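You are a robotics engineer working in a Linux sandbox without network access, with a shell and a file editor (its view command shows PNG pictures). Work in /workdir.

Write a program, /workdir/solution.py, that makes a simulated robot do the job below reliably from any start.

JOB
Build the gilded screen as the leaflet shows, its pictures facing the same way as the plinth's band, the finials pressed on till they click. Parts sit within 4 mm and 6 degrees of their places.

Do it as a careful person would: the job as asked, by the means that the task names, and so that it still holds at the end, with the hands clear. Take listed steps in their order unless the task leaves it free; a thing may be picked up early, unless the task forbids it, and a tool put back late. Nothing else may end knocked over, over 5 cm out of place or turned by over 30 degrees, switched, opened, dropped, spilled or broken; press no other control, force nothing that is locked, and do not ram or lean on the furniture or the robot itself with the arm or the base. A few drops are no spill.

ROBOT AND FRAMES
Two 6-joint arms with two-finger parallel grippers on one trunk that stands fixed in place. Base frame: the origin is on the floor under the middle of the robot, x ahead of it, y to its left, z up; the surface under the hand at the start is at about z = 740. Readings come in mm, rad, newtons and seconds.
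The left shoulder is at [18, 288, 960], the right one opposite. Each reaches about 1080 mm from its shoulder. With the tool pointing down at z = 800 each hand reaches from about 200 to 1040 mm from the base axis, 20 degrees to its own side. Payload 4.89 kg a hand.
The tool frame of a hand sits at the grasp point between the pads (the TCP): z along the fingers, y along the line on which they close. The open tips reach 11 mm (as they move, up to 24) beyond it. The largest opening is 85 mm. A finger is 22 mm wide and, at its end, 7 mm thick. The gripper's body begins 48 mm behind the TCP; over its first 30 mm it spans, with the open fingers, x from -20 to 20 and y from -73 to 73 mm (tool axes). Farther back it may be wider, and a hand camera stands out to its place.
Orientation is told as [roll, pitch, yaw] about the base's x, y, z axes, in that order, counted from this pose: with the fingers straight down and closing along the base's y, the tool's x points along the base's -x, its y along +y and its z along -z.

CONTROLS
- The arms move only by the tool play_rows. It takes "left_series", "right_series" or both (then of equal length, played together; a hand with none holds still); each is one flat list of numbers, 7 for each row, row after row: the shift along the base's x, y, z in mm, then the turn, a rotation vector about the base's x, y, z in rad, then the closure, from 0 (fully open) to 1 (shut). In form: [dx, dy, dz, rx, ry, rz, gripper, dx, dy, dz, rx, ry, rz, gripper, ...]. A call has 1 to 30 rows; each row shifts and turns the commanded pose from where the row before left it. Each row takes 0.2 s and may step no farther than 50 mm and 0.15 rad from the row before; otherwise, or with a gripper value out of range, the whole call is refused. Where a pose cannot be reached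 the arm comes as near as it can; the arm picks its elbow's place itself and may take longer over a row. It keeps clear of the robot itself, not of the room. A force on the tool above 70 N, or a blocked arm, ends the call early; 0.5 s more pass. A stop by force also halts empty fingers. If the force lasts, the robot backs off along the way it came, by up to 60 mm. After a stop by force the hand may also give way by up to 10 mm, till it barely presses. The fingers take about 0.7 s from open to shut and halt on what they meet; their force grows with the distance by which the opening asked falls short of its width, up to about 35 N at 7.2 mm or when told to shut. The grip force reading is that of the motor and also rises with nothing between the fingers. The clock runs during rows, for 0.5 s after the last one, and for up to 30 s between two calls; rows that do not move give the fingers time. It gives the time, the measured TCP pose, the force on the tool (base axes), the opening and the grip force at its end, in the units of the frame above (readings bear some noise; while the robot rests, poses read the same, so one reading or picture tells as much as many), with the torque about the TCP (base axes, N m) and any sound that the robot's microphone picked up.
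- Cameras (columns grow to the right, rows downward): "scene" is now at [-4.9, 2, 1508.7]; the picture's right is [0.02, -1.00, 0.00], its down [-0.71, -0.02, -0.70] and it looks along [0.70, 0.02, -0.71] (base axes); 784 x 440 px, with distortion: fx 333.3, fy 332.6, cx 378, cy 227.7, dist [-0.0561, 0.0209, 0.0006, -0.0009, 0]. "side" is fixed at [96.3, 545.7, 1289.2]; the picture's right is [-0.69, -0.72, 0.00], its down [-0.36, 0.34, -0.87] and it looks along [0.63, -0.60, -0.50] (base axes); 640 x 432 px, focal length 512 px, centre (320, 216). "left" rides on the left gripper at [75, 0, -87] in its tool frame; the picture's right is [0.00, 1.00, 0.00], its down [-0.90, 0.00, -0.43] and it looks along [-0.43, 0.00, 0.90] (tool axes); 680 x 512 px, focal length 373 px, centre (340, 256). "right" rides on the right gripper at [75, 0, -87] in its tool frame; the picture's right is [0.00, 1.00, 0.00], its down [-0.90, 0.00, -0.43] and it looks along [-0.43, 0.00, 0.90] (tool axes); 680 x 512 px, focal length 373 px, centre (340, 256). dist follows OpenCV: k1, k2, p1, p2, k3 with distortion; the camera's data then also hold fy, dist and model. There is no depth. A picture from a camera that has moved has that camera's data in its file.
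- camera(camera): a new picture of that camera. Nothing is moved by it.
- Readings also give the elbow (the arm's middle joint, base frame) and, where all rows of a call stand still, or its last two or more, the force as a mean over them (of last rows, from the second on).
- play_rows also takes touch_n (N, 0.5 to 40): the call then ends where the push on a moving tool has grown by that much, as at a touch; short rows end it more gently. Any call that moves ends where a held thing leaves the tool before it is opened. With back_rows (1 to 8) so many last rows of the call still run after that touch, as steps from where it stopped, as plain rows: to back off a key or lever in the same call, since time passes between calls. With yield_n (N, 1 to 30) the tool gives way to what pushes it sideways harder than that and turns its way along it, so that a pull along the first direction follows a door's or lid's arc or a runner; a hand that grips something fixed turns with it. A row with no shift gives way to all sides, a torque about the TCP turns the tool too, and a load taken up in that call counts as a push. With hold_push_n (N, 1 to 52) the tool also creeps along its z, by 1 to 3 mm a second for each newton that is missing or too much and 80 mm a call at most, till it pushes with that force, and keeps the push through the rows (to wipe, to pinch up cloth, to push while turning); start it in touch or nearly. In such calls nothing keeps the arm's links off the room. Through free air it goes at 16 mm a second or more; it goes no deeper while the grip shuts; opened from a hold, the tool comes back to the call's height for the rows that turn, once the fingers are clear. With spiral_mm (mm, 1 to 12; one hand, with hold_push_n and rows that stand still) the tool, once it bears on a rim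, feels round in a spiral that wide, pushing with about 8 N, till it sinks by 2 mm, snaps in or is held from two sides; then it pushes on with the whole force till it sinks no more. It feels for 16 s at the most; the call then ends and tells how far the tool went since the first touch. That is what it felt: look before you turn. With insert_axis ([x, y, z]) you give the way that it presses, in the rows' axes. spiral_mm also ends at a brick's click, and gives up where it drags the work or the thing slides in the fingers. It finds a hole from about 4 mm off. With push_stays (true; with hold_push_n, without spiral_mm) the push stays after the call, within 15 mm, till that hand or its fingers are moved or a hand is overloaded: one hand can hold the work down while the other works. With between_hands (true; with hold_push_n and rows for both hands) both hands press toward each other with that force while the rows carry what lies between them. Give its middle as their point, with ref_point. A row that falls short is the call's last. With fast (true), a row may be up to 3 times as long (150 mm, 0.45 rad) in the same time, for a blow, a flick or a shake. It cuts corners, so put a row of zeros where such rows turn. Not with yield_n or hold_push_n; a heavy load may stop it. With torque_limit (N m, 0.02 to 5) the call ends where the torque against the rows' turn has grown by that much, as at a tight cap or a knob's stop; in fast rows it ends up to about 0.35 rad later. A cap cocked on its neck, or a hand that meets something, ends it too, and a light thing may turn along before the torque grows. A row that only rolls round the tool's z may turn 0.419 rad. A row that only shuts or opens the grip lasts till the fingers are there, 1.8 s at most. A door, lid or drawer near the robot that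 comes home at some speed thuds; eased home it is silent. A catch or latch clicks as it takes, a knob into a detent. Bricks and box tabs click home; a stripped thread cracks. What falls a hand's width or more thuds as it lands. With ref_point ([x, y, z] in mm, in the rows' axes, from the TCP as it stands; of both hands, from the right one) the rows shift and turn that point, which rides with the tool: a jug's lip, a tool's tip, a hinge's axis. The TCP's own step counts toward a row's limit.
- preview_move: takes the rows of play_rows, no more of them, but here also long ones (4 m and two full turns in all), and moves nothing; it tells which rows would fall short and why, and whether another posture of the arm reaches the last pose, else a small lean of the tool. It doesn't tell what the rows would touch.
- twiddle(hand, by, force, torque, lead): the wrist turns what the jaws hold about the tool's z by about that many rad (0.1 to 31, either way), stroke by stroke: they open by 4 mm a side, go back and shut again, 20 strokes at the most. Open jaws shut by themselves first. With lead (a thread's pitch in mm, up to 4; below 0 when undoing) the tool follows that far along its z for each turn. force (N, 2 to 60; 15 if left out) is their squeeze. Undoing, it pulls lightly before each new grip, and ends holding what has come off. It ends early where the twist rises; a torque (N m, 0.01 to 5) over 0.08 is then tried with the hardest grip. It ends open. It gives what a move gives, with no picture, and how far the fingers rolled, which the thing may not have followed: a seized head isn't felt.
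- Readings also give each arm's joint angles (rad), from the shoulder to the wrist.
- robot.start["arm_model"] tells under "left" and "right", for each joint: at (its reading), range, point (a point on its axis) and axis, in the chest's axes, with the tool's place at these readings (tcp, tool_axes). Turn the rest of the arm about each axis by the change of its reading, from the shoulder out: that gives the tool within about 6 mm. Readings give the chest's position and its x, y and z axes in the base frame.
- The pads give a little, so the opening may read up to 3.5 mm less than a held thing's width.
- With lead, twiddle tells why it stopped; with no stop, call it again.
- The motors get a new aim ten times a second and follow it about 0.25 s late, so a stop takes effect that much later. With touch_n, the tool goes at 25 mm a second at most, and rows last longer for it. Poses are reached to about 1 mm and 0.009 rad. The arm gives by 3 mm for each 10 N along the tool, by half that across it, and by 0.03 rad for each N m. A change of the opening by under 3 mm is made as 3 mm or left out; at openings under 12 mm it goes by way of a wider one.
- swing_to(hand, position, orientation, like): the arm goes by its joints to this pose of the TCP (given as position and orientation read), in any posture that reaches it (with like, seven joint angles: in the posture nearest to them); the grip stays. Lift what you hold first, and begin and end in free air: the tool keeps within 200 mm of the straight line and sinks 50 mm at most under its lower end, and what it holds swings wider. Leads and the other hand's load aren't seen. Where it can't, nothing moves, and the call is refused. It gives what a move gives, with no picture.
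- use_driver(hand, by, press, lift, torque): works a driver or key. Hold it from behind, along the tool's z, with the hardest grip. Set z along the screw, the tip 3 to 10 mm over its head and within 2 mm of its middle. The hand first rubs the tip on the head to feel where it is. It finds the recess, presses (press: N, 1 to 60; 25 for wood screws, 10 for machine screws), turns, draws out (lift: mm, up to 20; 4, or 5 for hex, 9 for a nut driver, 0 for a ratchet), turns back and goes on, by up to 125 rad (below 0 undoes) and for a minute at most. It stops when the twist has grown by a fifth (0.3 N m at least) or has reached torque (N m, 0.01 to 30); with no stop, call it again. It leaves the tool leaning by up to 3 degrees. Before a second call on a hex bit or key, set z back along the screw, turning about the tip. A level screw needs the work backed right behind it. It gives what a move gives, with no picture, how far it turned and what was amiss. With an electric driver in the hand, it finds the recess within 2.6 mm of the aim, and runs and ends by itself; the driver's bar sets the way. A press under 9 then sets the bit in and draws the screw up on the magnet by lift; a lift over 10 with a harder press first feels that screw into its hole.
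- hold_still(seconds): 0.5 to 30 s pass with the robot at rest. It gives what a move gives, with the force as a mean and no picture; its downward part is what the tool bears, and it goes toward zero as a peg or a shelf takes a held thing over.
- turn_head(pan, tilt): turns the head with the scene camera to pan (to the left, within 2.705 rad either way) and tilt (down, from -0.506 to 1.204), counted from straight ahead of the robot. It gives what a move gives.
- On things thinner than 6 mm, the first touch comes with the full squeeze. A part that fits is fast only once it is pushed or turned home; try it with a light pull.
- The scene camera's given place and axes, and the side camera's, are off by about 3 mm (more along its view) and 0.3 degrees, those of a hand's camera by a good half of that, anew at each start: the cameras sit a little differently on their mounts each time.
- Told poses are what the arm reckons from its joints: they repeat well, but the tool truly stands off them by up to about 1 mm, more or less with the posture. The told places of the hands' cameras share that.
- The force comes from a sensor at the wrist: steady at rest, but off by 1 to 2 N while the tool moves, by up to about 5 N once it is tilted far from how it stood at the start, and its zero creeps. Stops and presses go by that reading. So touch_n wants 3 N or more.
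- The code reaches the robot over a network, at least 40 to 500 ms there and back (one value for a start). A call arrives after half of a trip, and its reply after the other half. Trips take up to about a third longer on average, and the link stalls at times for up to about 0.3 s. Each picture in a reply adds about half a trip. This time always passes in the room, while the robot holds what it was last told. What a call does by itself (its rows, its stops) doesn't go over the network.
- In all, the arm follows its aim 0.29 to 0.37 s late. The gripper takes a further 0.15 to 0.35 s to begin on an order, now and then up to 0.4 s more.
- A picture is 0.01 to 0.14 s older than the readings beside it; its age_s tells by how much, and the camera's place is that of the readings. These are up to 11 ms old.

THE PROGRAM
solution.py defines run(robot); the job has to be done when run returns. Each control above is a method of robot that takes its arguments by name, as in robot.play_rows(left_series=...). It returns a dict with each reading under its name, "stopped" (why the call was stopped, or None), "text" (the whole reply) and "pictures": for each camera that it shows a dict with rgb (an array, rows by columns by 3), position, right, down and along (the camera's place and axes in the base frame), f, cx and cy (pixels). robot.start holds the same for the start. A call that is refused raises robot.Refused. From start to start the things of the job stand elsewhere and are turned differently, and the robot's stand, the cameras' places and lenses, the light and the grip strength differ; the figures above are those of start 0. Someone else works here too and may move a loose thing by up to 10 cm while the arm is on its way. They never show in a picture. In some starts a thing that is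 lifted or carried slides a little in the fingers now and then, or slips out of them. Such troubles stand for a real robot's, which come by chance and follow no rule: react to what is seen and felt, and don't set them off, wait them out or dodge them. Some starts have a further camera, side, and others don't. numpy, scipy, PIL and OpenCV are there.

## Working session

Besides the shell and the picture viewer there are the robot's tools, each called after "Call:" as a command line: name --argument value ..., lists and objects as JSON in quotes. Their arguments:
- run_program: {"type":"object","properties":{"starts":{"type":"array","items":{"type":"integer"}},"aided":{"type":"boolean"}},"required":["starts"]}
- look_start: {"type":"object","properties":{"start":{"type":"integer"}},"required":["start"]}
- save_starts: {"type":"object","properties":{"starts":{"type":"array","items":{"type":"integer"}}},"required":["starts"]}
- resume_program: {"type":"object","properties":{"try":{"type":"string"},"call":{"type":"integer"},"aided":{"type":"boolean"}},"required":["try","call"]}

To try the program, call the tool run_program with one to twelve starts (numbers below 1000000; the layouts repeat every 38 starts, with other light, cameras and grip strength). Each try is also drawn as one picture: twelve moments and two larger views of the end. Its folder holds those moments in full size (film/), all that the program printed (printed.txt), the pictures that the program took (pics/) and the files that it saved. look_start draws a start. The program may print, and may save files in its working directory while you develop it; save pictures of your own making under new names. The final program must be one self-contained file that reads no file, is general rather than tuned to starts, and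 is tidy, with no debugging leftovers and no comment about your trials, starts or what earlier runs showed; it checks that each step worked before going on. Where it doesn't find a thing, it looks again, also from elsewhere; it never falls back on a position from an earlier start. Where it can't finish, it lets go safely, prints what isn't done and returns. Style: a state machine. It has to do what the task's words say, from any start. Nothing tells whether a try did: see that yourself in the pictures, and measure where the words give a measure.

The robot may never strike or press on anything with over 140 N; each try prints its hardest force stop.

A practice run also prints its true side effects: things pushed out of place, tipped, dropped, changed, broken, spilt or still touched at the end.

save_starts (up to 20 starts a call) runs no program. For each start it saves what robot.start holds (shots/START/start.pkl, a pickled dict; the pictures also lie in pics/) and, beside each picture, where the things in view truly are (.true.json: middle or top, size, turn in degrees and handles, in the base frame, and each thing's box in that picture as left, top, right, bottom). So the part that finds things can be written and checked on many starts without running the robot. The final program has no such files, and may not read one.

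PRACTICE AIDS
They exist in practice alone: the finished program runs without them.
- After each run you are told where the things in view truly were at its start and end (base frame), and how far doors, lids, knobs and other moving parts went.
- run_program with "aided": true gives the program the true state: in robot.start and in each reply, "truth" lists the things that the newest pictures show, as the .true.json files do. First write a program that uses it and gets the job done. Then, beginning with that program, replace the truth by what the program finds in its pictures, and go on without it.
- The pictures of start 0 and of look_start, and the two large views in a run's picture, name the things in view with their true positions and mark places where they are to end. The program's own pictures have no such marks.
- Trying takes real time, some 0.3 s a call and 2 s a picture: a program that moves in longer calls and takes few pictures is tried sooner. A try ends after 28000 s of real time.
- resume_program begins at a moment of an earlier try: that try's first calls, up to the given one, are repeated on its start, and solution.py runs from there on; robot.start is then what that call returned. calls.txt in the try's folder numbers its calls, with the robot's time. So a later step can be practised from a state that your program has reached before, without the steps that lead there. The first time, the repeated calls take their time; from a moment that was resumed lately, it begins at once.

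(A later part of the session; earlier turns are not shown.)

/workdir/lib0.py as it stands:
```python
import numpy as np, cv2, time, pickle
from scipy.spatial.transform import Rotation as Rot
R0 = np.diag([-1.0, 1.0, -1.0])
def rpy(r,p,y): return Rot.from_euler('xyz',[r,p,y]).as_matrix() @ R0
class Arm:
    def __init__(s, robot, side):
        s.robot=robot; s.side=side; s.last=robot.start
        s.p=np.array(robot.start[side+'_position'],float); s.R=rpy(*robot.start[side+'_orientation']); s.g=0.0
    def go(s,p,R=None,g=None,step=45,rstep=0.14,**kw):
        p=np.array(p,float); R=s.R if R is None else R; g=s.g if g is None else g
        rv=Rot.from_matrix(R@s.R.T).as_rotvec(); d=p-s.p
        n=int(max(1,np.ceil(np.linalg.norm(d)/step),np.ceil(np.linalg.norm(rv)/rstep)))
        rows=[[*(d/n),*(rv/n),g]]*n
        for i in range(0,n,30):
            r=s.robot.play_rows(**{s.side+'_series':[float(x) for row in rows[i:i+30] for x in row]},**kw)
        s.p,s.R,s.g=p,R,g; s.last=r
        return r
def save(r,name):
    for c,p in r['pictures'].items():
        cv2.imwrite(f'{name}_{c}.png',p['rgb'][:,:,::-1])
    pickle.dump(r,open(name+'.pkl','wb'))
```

```bash
cd /workdir; ls -R runs/004_start0 | head -70; cat runs/004_start0/calls.txt | head -8 | cut -c1-300; head -c 1500 runs/004_start0/printed.txt
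```

```text
runs/004_start0:
a.pkl
a_left.png
b0.pkl
b0_left.png
b1.pkl
b1_left.png
b2.pkl
b2_left.png
b3.pkl
b3_left.png
c0.pkl
c0_left.png
c1.pkl
c1_left.png
c2.pkl
c2_left.png
c3.pkl
c3_left.png
c4.pkl
c4_left.png
c5.pkl
c5_left.png
calls.txt
d0.pkl
d0_right.png
d1.pkl
d1_right.png
film
film.png
pics
printed.txt
solution.py

runs/004_start0/film:
00_0s.png
01_6s.png
02_12s.png
03_12s.png
04_18s.png
05_25s.png
06_30s.png
07_37s.png
08_43s.png
09_43s.png
10_48s.png
11_52s.png

runs/004_start0/pics:
000_left.json
000_left.png
000_right.json
000_right.png
000_scene.json
000_scene.png
000_side.json
000_side.png
003_left.json
003_left.png
005_left.json
005_left.png
008_left.json
008_left.png
010_left.json
010_left.png
012_left.json
012_left.png
018_left.json
018_left.png
023_left.json
1 1.3 s play_rows
2 3.1 s play_rows
3 3.2 s camera
4 4.8 s play_rows
5 4.9 s camera
6 6.5 s play_rows
7 6.6 s camera
8 8.0 s play_rows
dict_keys(['stopped', 'text', 'time_s', 'left_position', 'left_orientation', 'left_wrist_force', 'left_torque', 'left_width', 'left_finger_force', 'left_joint angles', 'left_elbow', 'right_position', 'right_orientation', 'right_wrist_force', 'right_torque', 'right_width', 'right_finger_force', 'right_joint angles', 'right_elbow', 'chest position', 'chest axes', 'head pan, tilt', 'truth', 'pictures', 'arm_model']) ['Refused', 'start']
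[{'name': 'grooved post', 'centre': [794.0, 315.0, 848.0], 'size': [22.0, 22.0, 180.0], 'yaw': -90.0, 'tilt': 0, 'foot_top_z': [758.0, 938.0]}, {'name': 'grooved post', 'centre': [794.0, 260.0, 848.0], 'size': [22.0, 22.0, 180.0], 'yaw': -90.0, 'tilt': 0, 'foot_top_z': [758.0, 938.0]}, {'name': 'grooved post', 'centre': [794.0, 205.0, 848.0], 'size': [22.0, 22.0, 180.0], 'yaw': -90.0, 'tilt': 0, 'foot_top_z': [758.0, 938.0]}, {'name': 'grooved post', 'centre': [794.0, 150.0, 848.0], 'size': [22.0, 22.0, 180.0], 'yaw': -90.0, 'tilt': 0, 'foot_top_z': [758.0, 938.0]}, {'name': 'short green panel', 'centre': [754.0, -390.0, 776.0], 'size': [68.0, 8.0, 40.0], 'yaw': -90.0, 'tilt': 0, 'foot_top_z': [756.0, 796.0]}, {'name': 'gilded rail', 'centre': [657.0, 160.0, 760.0], 'size': [68.0, 18.0, 16.0], 'yaw': -162.0, 'tilt': 0, 'foot_top_z': [752.0, 768.0]}, {'name': 'short green panel', 'centre': [699.0, -290.0, 776.0], 'size': [68.0, 8.0, 40.0], 'yaw': -90.0, 'tilt': 0, 'foot_top_z': [756.0, 796.0]}, {'name': 'gilded rail', 'centre': [659.0, 238.0, 760.
```

```bash
cd /workdir; cat > mont.py <<'E'
import sys,cv2,numpy as np
def mont(files,out,cols=2,scale=1.0,rot=True):
    ims=[]
    for f in files:
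        im=cv2.imread(f) if isinstance(f,str) else f
        if rot: im=im[::-1,::-1].copy()
        im=cv2.resize(im,None,fx=scale,fy=scale,interpolation=cv2.INTER_CUBIC if scale>1 else cv2.INTER_AREA)
        if isinstance(f,str): cv2.putText(im,f.split('/')[-1][:-4],(5,18),0,0.6,(0,255,255),2)
        ims.append(im)
    h=max(i.shape[0] for i in ims); w=max(i.shape[1] for i in ims)
    ims=[cv2.copyMakeBorder(i,0,h-i.shape[0],0,w-i.shape[1],cv2.BORDER_CONSTANT) for i in ims]
    while len(ims)%cols: ims.append(ims[0]*0)
    cv2.imwrite(out,np.vstack([np.hstack(ims[j:j+cols]) for j in range(0,len(ims),cols)]))
if __name__=='__main__':
    mont(sys.argv[5:],sys.argv[1],int(sys.argv[2]),float(sys.argv[3]),int(sys.argv[4]))
E
python3 mont.py v/a.png 2 1.3 1 runs/004_start0/b?_left.png; python3 mont.py v/b.png 2 1.3 1 runs/004_start0/c[0-3]_left.png; python3 mont.py v/c.png 2 1.3 1 runs/004_start0/c[45]_left.png runs/004_start0/d?_right.png
```

```text
(no output)
```

View /workdir/v/a.png

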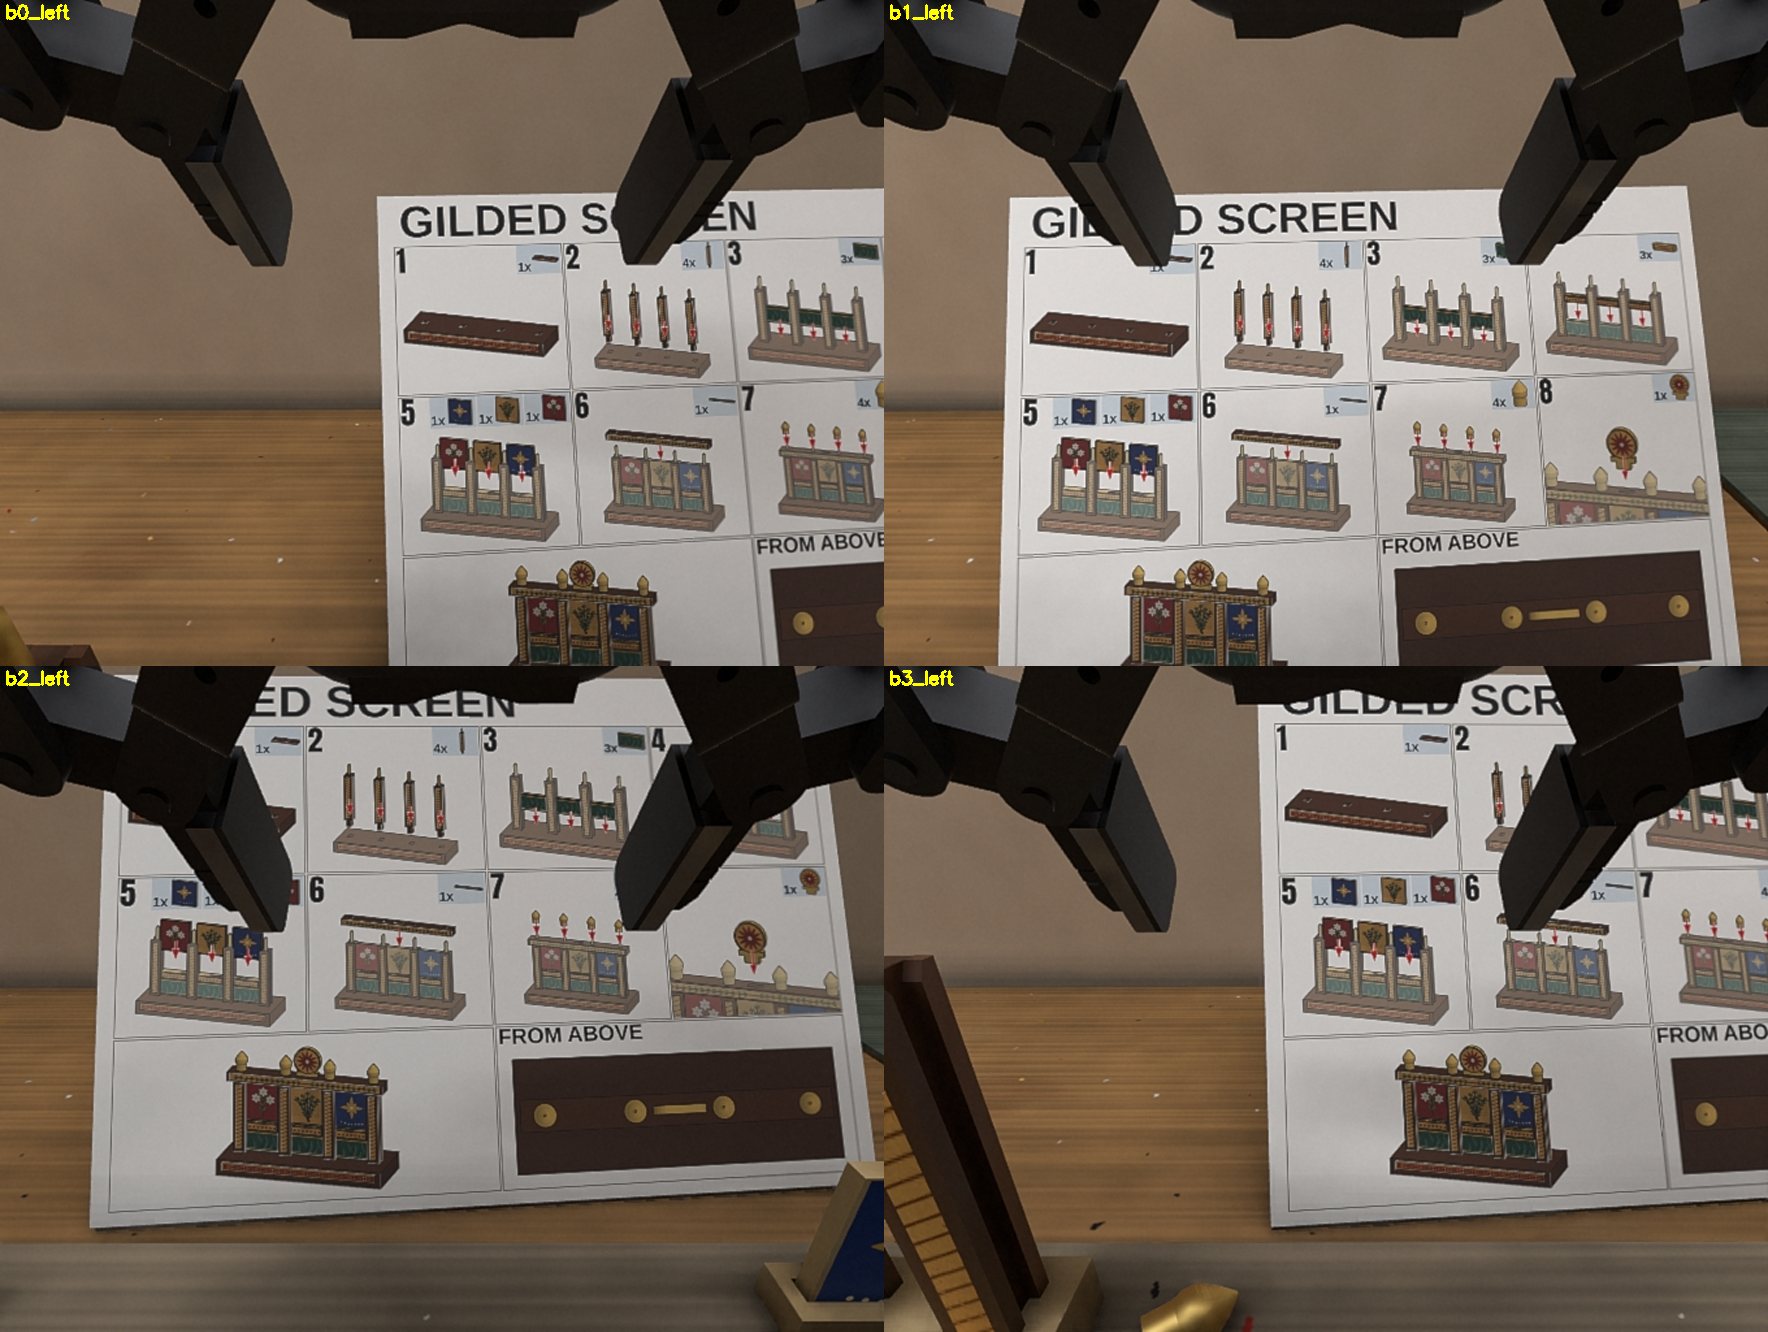

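View /workdir/v/b.png

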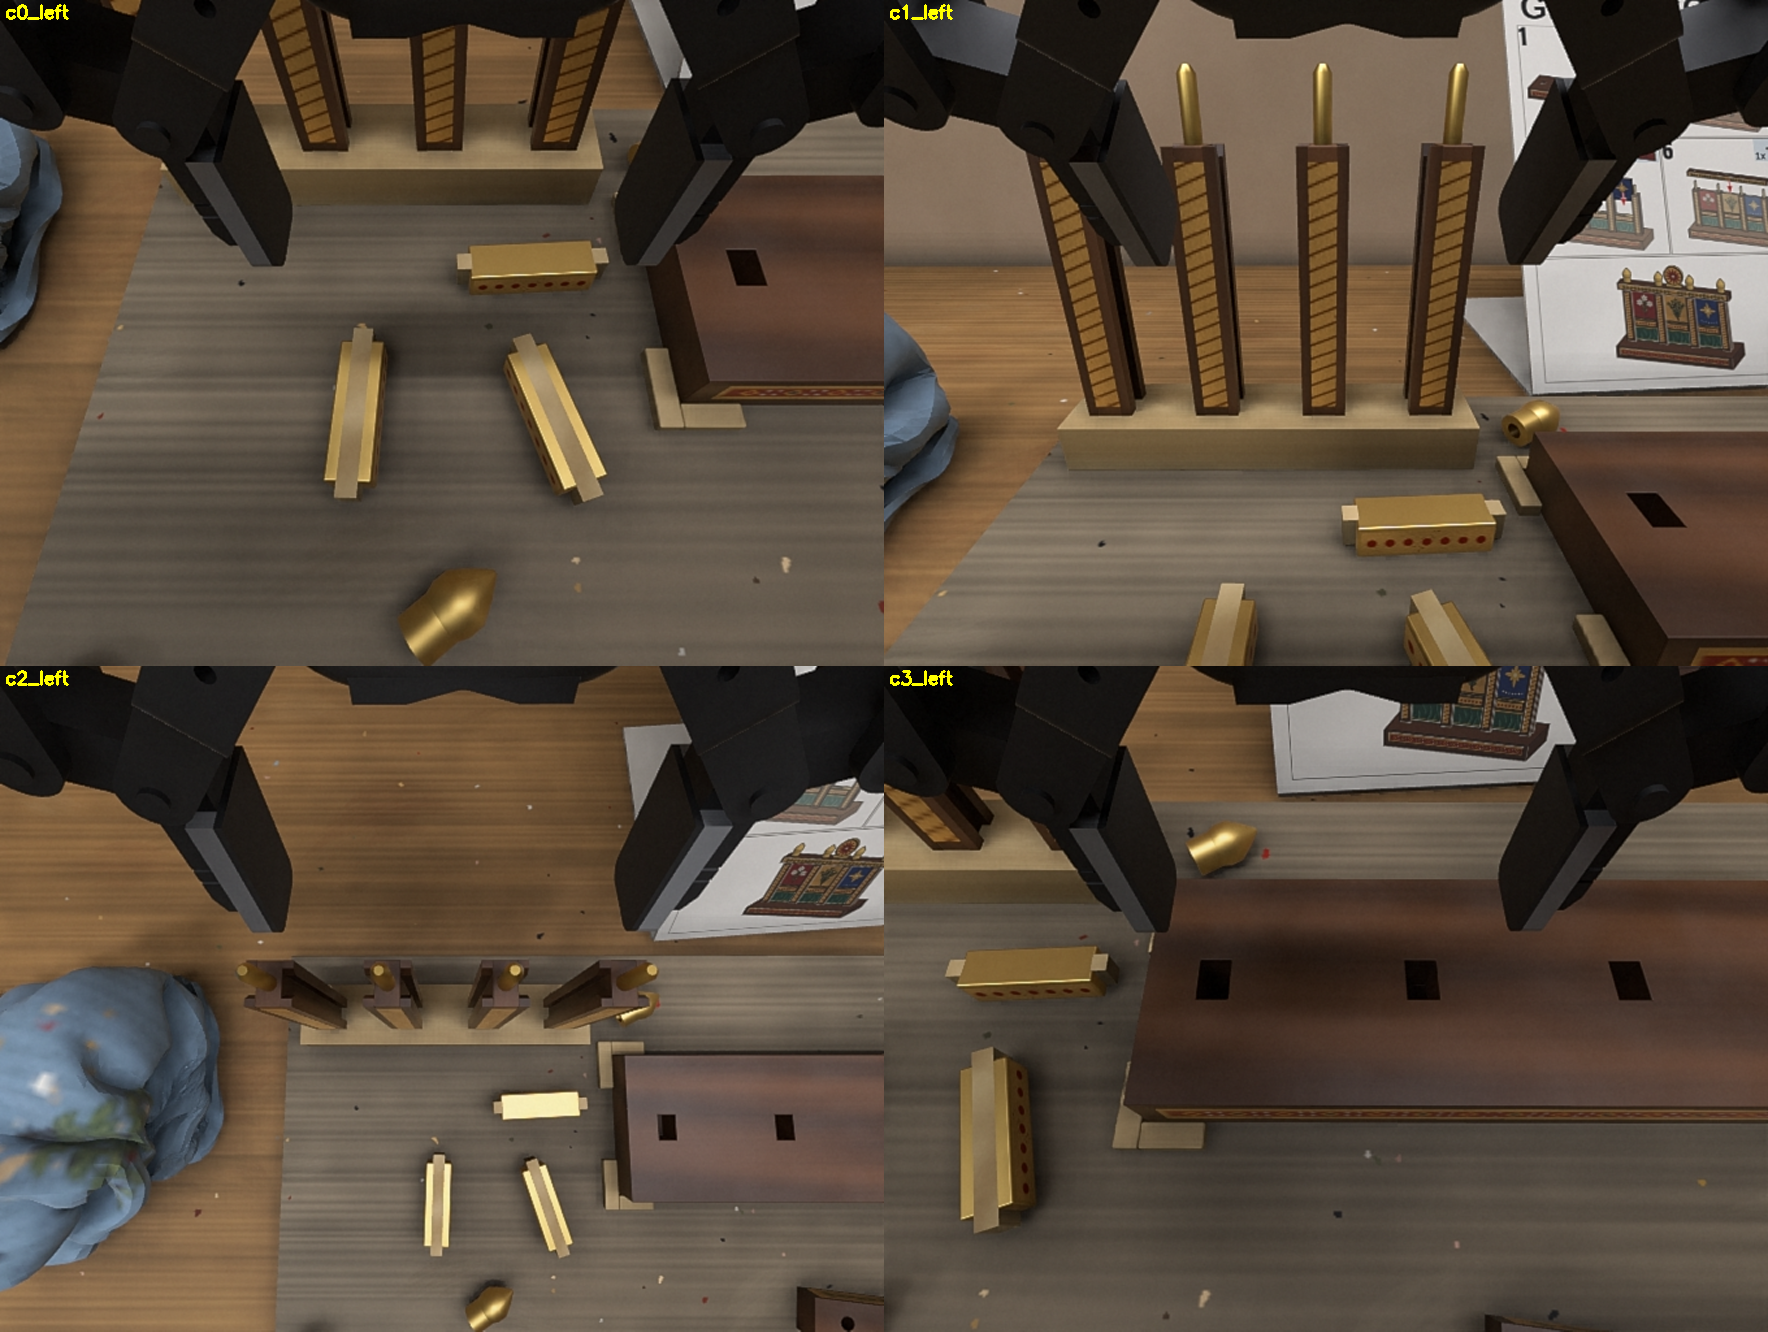

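View /workdir/v/c.png

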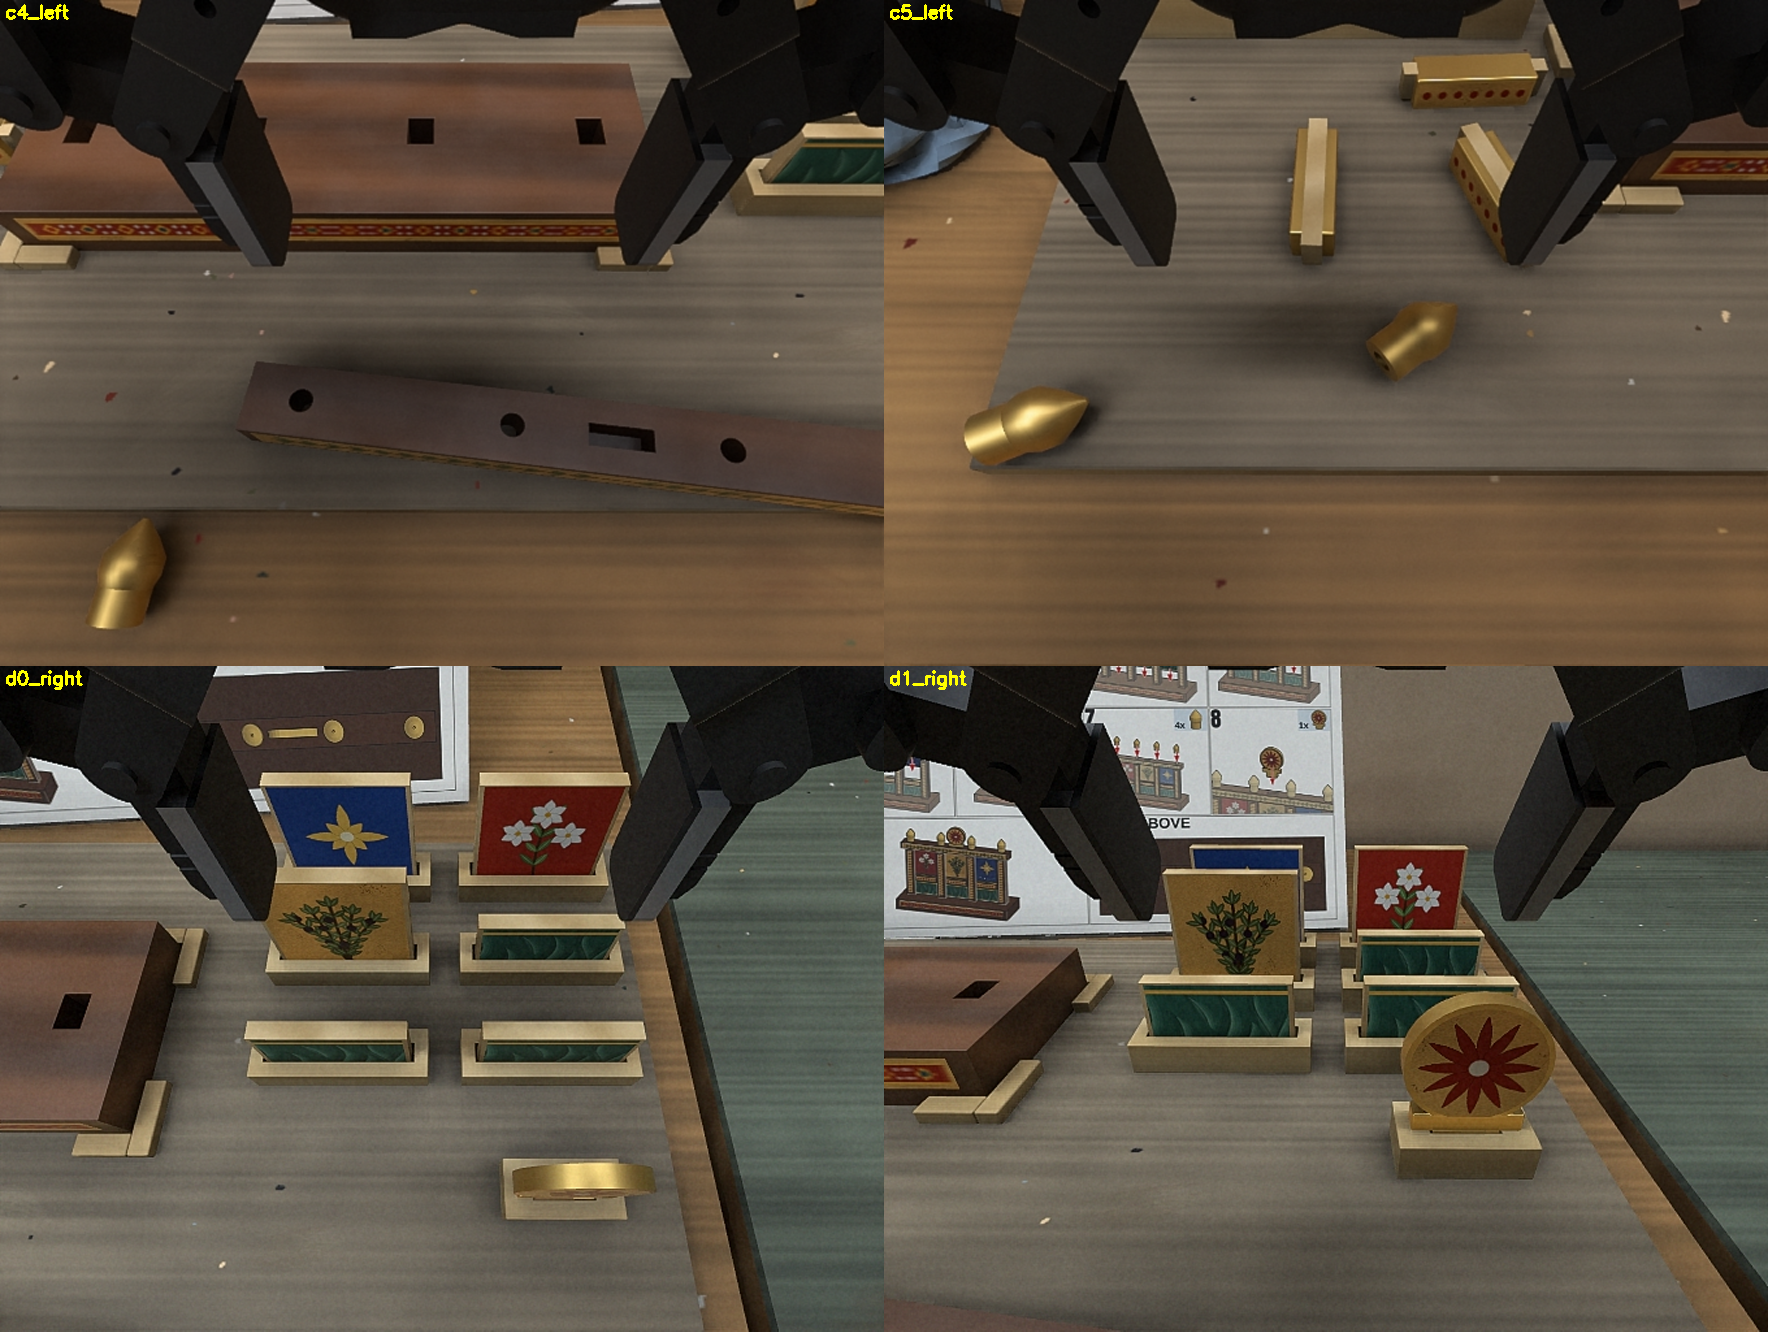

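```bash
cd /workdir; cat lib0.py > solution.py; cat >> solution.py <<'E'
def shot(robot,c,name):
    robot.hold_still(seconds=0.5)
    r=robot.camera(camera=c); r.update({k:v for k,v in robot.hold_still(seconds=0.5).items() if k!='pictures'}); save(r,name)
def run(robot):
    L=Arm(robot,'left'); R=Arm(robot,'right')
    R.go([560,-450,1050])
    # plinth from many yaws
    i=0
    for p,o in [([720,-45,920],(0,0,0)),([720,-20,920],(0,0,np.pi/2)),([720,-70,920],(0,0,-np.pi/2)),([720,-45,940],(0,0.3,-2.4)),([720,40,860],(0,0,0)),([720,40,860],(0,0,-np.pi/2)),([720,-130,860],(0,0,0)),([690,-45,880],(0,-0.5,0))]:
        L.go([L.p[0],L.p[1],1000]); L.go([p[0],p[1],1000],rpy(*o)); L.go(p); shot(robot,'left',f'p{i}'); i+=1
    # leaflet close
    L.go([700,-45,1020],rpy(0,-0.7,0))
    L.go([915,-150,965],rpy(0,-0.6,0)); shot(robot,'left','leaf0')
    L.go([850,-20,1020]);L.go([850,-20,850],rpy(0,-0.6,0)); shot(robot,'left','leaf1')
    L.go([800,-20,1020]); L.go([660,200,1020],rpy(0,0,0))
    L.go([660,200,800]); shot(robot,'left','rail0')
    L.go([660,200,850]); L.go([660,200,830],rpy(0,-0.7,-np.pi/2)); shot(robot,'left','rail1')
    L.go([660,200,850],rpy(0,0,0)); L.go([690,165,800],rpy(0,-0.6,0)); shot(robot,'left','rail2')
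    L.go([600,200,1020],rpy(0,0,0))
    # post
    L.go([794,150,1020],rpy(0,0,np.pi/2),0.4); shot(robot,'left','post0')
    L.go([794,150,890]); shot(robot,'left','post1')
    print(L.go(L.p,g=1.0)['text'])
    print(L.go([794,150,1000])['text']); shot(robot,'left','post2')
    L.go([600,0,1050],rpy(0,0,0)); 
    R.go([600,-150,1100],rpy(0,0,np.pi/2)); R.go([600,-150,1130],rpy(0,-1.15,np.pi/2)); shot(robot,'right','g0')
    R.go([600,-90,1000],rpy(0,-1.15,np.pi/2)); shot(robot,'right','g1')
    R.go([600,-90,1150],rpy(0,-1.15,np.pi/2)); shot(robot,'right','g2')
    R.go([600,-200,1150]); L.go([600,0,1050],rpy(0,0,-np.pi/2)); R.go([600,-150,1150]);shot(robot,'right','g3')
    R.go([600,-90,1000]); shot(robot,'right','g4')
E
```

```text
(no output)
```

Call:
run_program --starts '[0]'

```text
start 0: the program ran to its end; ended at 150 s after 113 calls; force stops 0; side effects: screen post4 is still touched; picture: runs/005_start0/film.png
truly, at the start (base frame, mm): grooved post middle [794.0, 315.0, 848.0], turned -90.0 degrees; grooved post middle [794.0, 260.0, 848.0], turned -90.0 degrees; grooved post middle [794.0, 205.0, 848.0], turned -90.0 degrees; grooved post middle [794.0, 150.0, 848.0], turned -90.0 degrees; short green panel middle [754.0, -390.0, 776.0], turned -90.0 degrees; gilded rail middle [657.0, 160.0, 760.0], turned -162.0 degrees; short green panel middle [699.0, -290.0, 776.0], turned -90.0 degrees; gilded rail middle [659.0, 238.0, 760.0], turned 178.0 degrees; short green panel middle [699.0, -390.0, 776.0], turned -90.0 degrees; gilded rail middle [728.0, 163.0, 760.0], turned -87.0 degrees; lily panel middle [809.0, -390.0, 792.0], turned -90.0 degrees; olive panel middle [754.0, -290.0, 792.0], turned -90.0 degrees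; star panel middle [809.0, -290.0, 792.0], turned -90.0 degrees; top beam middle [568.0, -164.0, 761.0], turned -97.0 degrees; sun crest middle [639.0, -390.0, 789.0], turned -90.0 degrees; acorn finial middle [558.0, 330.0, 763.0], turned 111.0 degrees
truly, at the end (base frame, mm): grooved post middle [791.0, 316.0, 848.0], turned -90.0 degrees; grooved post middle [791.0, 261.0, 848.0], turned -90.0 degrees; grooved post middle [791.0, 206.0, 848.0], turned -90.0 degrees; grooved post middle [584.0, 14.0, 1007.0], turned 90.0 degrees; short green panel middle [753.0, -390.0, 776.0], turned -90.0 degrees; gilded rail middle [654.0, 160.0, 760.0], turned -161.0 degrees; short green panel middle [698.0, -290.0, 776.0], turned -90.0 degrees; gilded rail middle [656.0, 238.0, 760.0], turned 178.0 degrees; short green panel middle [698.0, -390.0, 776.0], turned -90.0 degrees; gilded rail middle [725.0, 163.0, 760.0], turned -87.0 degrees; lily panel middle [808.0, -389.0, 792.0], turned -90.0 degrees; olive panel middle [753.0, -290.0, 792.0], turned -90.0 degrees; star panel middle [808.0, -289.0, 792.0], turned -90.0 degrees; top beam middle [566.0, -164.0, 761.0], turned -96.0 degrees; sun crest middle [638.0, -390.0, 789.0], turned -90.0 degrees; acorn finial middle [559.0, 331.0, 762.0], turned 34.0 degrees
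time_s: 115.0
left_position: [780.9, 157.1, 895.2]
left_orientation: [-0.035, -0.007, 1.573]
left_wrist_force: [9.5, -0.6, 2.0]
left_mean force: [4.96, -0.22, 0.94]
left_torque: [0.01, -0.83, 0.03]
left_width: 23.6
left_finger_force: 33.9
left_joint angles: [0.178, 0.73, 0.0, 1.215, 1.977, 1.585, 1.751]
left_elbow: [337.0, 363.0, 1277.2]
right_position: [559.7, -449.9, 1050.2]
right_orientation: [0.0, 0.0, 0.0]
right_wrist_force: [-0.2, 0.3, -0.3]
right_mean force: [-0.04, 0.37, -0.33]
right_torque: [-0.04, -0.03, -0.01]
right_width: 85.2
right_finger_force: 0.1
right_joint angles: [-0.33, 0.003, 0.0, 1.806, 1.81, 1.571, -0.33]
right_elbow: [62.9, -414.1, 1385.0]
left joints allow a turn about the tool's z of: [4.712, -1.222]
chest position: [0.3, -0.1, 960.2]
chest axes: [[1.0, 0.0, -0.0002], [0.0, 1.0, 0.0], [0.0002, 0.0, 1.0]]
head pan, tilt: [0.024, 0.789]
time_s: 116.4
left_position: [777.1, 156.4, 1003.9]
left_orientation: [-0.004, -0.009, 1.571]
left_wrist_force: [-0.2, -0.1, 0.0]
left_torque: [0.03, -0.01, 0.0]
left_width: 22.1
left_finger_force: 35.1
left_joint angles: [0.178, 0.668, 0.0, 1.026, 1.695, 1.58, 1.751]
left_elbow: [318.0, 366.0, 1294.0]
right_position: [559.4, -449.9, 1050.3]
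right_orientation: [0.0, 0.0, 0.0]
right_wrist_force: [-0.3, 0.1, -0.3]
right_torque: [-0.02, -0.04, 0.01]
right_width: 85.2
right_finger_force: 0.0
right_joint angles: [-0.33, 0.003, 0.0, 1.806, 1.81, 1.571, -0.33]
right_elbow: [62.9, -414.1, 1385.0]
left joints allow a turn about the tool's z of: [4.712, -1.222]
chest position: [0.0, -0.1, 960.2]
chest axes: [[1.0, 0.0, 0.0001], [0.0, 1.0, 0.0], [-0.0001, 0.0, 1.0]]
head pan, tilt: [0.024, 0.789]
```

View /workdir/runs/005_start0/film.png

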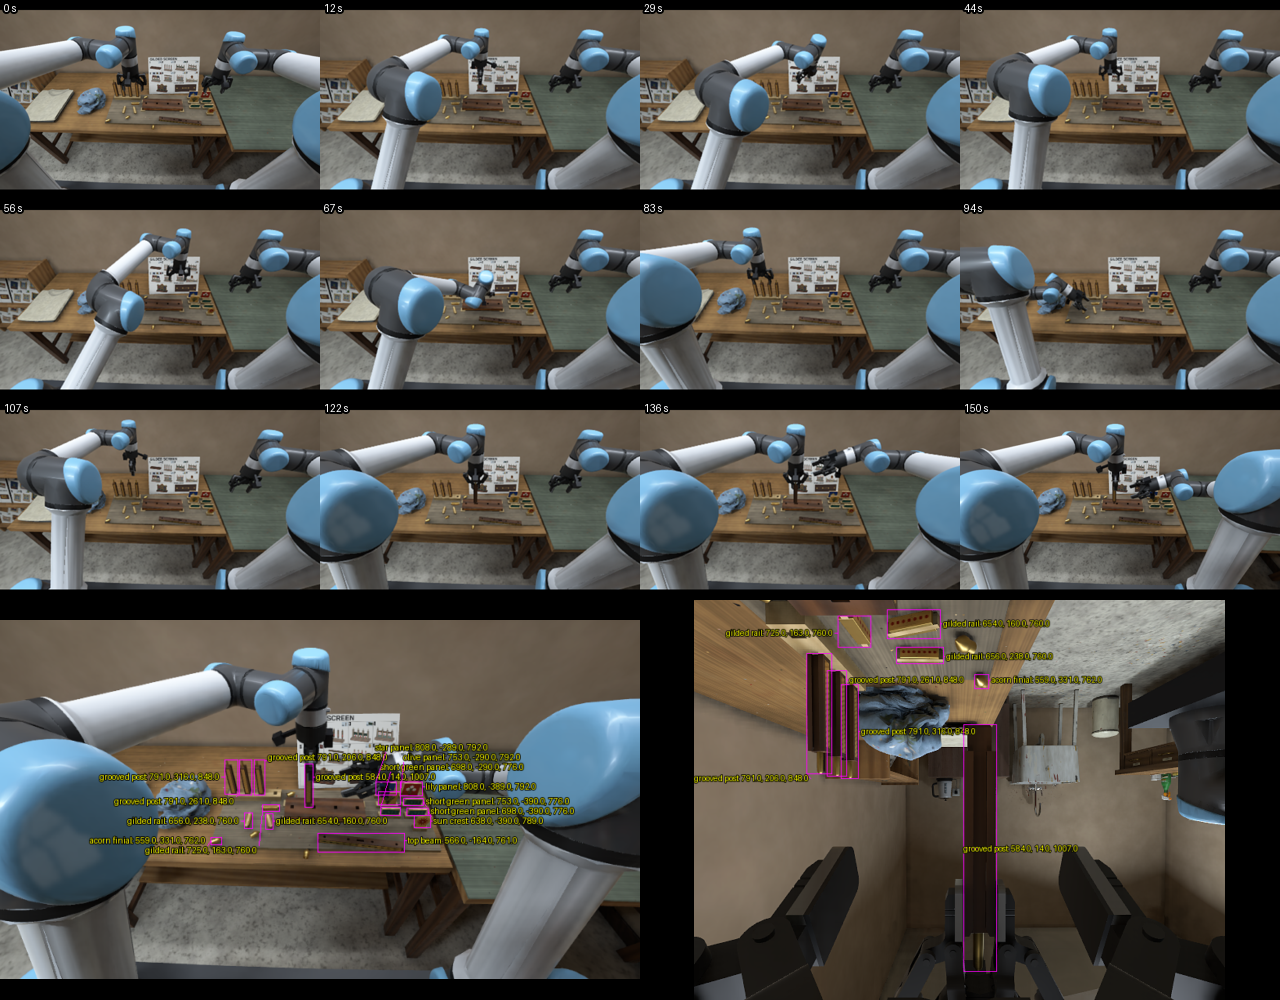

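```bash
cd /workdir; python3 -c "
import pickle,glob
for n in ['p%d'%i for i in range(8)]+['leaf0','leaf1','rail0','rail1','rail2','post0','post1','post2','g0','g1','g2','g3','g4']:
    r=pickle.load(open('runs/005_start0/%s.pkl'%n,'rb')); print(n,r['left_position'],r['left_orientation'],r['left_wrist_force'],r['left_width'],r['right_position'],r['right_orientation'])
"; python3 mont.py v/a.png 2 1.2 1 runs/005_start0/{leaf0,leaf1,rail0,rail1,rail2,post1}_left.png
```

```text
p0 [719.7, -45.4, 919.8] [0.0, 0.0, -0.002] [-0.2, 0.0, 0.4] 85.2 [559.4, -449.8, 1050.6] [0.0, 0.0, 0.0]
p1 [719.9, -20.1, 919.1] [0.0, 0.002, 1.569] [0.2, 0.2, 0.2] 85.2 [559.4, -449.8, 1050.6] [0.0, 0.0, 0.0]
p2 [720.3, -71.0, 919.7] [-0.002, 0.0, -1.571] [-0.1, -0.1, 0.3] 85.2 [559.4, -449.8, 1050.6] [0.0, 0.0, 0.0]
p3 [719.8, -45.1, 939.5] [0.002, 0.3, -2.396] [-0.1, -0.8, 1.1] 85.2 [559.4, -449.8, 1050.6] [0.0, 0.0, 0.0]
p4 [720.2, 39.1, 859.4] [-0.005, 0.001, 0.002] [-0.1, -0.2, 0.5] 85.2 [559.4, -449.8, 1050.6] [0.0, 0.0, 0.0]
p5 [719.7, 39.3, 859.3] [-0.002, -0.002, -1.569] [-0.4, 0.3, 0.4] 85.2 [559.4, -449.8, 1050.6] [0.0, 0.0, 0.0]
p6 [720.2, -131.6, 860.0] [0.0, 0.0, -0.002] [0.5, -0.4, 0.8] 85.2 [559.4, -449.8, 1050.6] [0.0, 0.0, 0.0]
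p7 [690.4, -46.3, 879.4] [-0.005, -0.499, 0.002] [0.5, -1.0, 0.9] 85.2 [559.4, -449.8, 1050.6] [0.0, 0.0, 0.0]
leaf0 [897.8, -142.9, 968.2] [0.002, -0.609, -0.003] [0.7, -1.6, 0.4] 85.2 [559.4, -449.9, 1050.6] [0.0, 0.0, 0.0]
leaf1 [833.3, -13.3, 853.2] [0.002, -0.609, -0.003] [1.1, -1.5, 0.3] 85.2 [559.5, -449.9, 1050.3] [0.0, 0.0, 0.0]
rail0 [643.4, 206.8, 803.6] [-0.002, -0.012, -0.004] [-0.4, -0.3, 0.4] 85.2 [559.5, -449.9, 1050.3] [0.0, 0.0, 0.0]
rail1 [643.9, 207.1, 834.3] [-0.002, -0.705, -1.569] [1.2, 0.5, -0.2] 85.2 [559.5, -449.9, 1050.3] [0.0, 0.0, 0.0]
rail2 [673.3, 172.2, 803.8] [-0.002, -0.609, 0.002] [0.3, -1.3, 0.8] 85.2 [559.5, -449.9, 1050.3] [0.0, 0.0, 0.0]
post0 [778.3, 156.8, 1023.6] [-0.005, -0.009, 1.571] [-0.3, -0.2, 0.4] 51.1 [559.5, -449.9, 1050.3] [0.0, 0.0, 0.0]
post1 [778.2, 156.6, 893.9] [-0.005, -0.009, 1.569] [-0.6, -0.1, 0.3] 51.1 [559.5, -450.0, 1050.3] [0.0, 0.0, 0.0]
post2 [777.3, 156.3, 1003.8] [-0.004, -0.009, 1.571] [-0.3, -0.1, -0.6] 22.1 [559.5, -449.9, 1050.3] [0.0, 0.0, 0.0]
g0 [583.7, 6.5, 1054.4] [-0.004, -0.009, 0.0] [-0.6, 0.0, -0.2] 22.1 [599.4, -149.7, 1130.0] [0.01, -1.15, 1.562]
g1 [583.7, 6.5, 1054.4] [-0.004, -0.009, 0.0] [-1.0, 0.0, 0.3] 22.1 [599.5, -89.9, 1000.4] [0.01, -1.15, 1.562]
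g2 [583.7, 6.5, 1054.4] [-0.004, -0.009, 0.0] [-0.4, 0.0, -0.1] 22.1 [598.8, -89.6, 1150.1] [0.011, -1.15, 1.562]
g3 [584.0, 6.4, 1054.1] [-0.002, -0.011, -1.568] [-0.2, 0.0, -0.3] 22.1 [599.3, -150.0, 1150.1] [0.005, -1.15, 1.564]
g4 [584.0, 6.4, 1054.1] [-0.002, -0.011, -1.567] [0.2, -0.2, -0.5] 22.1 [599.0, -89.6, 1000.2] [0.005, -1.15, 1.564]
```

View /workdir/v/a.png

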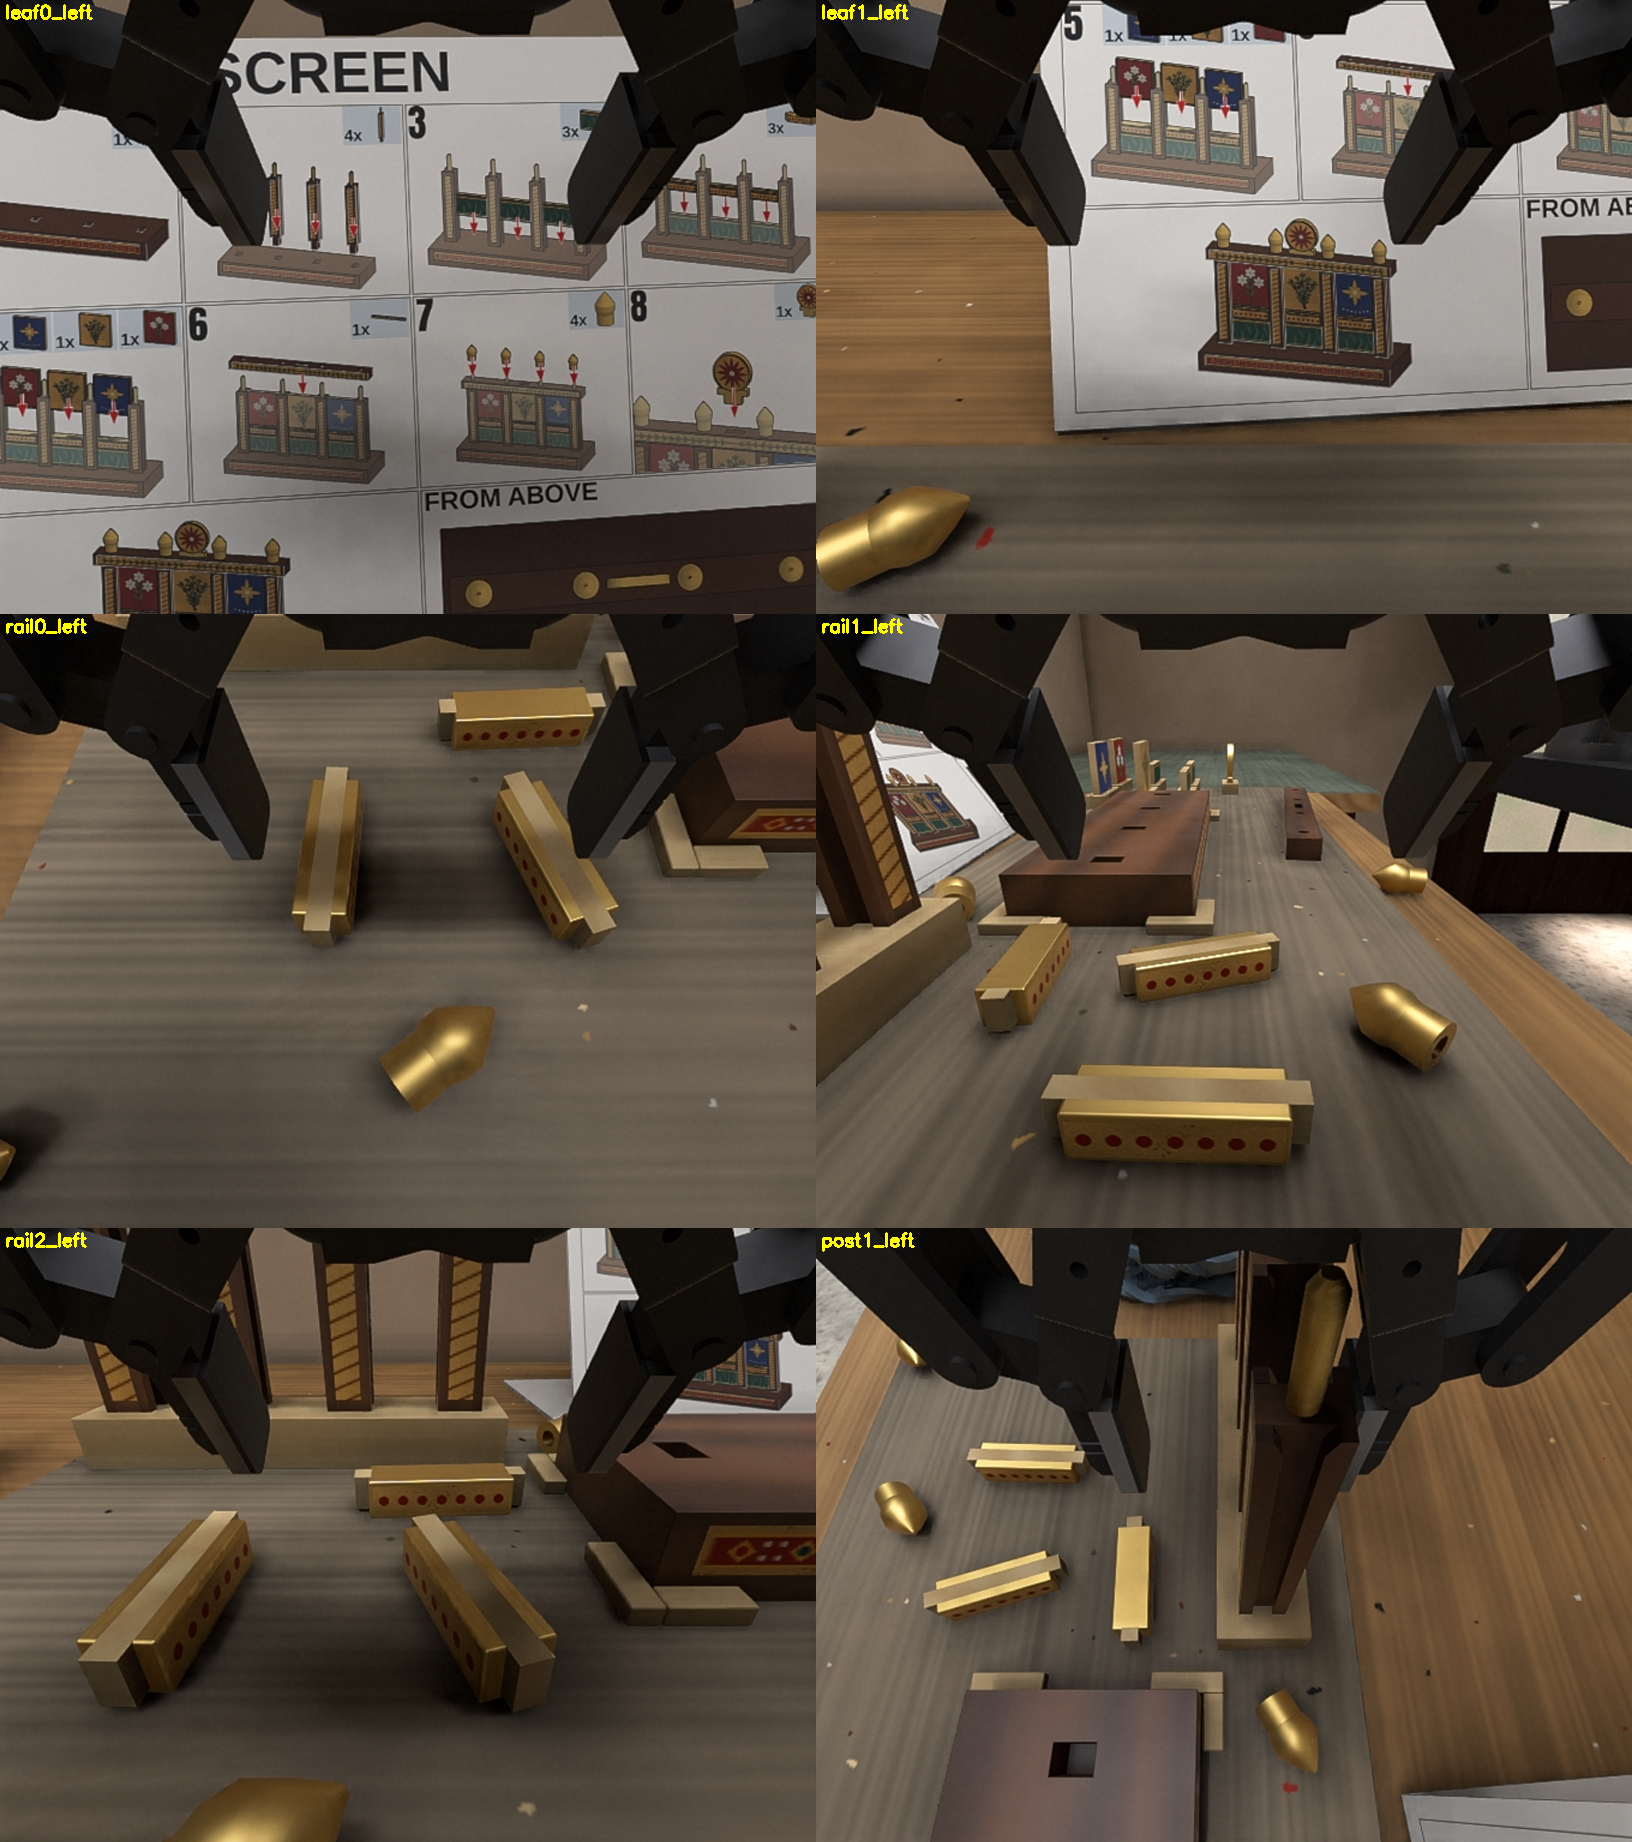

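```bash
cd /workdir; python3 - <<'E'
import cv2,numpy as np
from mont import mont
fs=['runs/005_start0/post2_left.png']+['runs/005_start0/g%d_right.png'%i for i in range(5)]
ims=[(np.power(cv2.imread(f)/255.,0.55)*255).astype(np.uint8) for f in fs]
mont(ims,'v/a.png',2,1.2,True)
E
```

```text
(no output)
```

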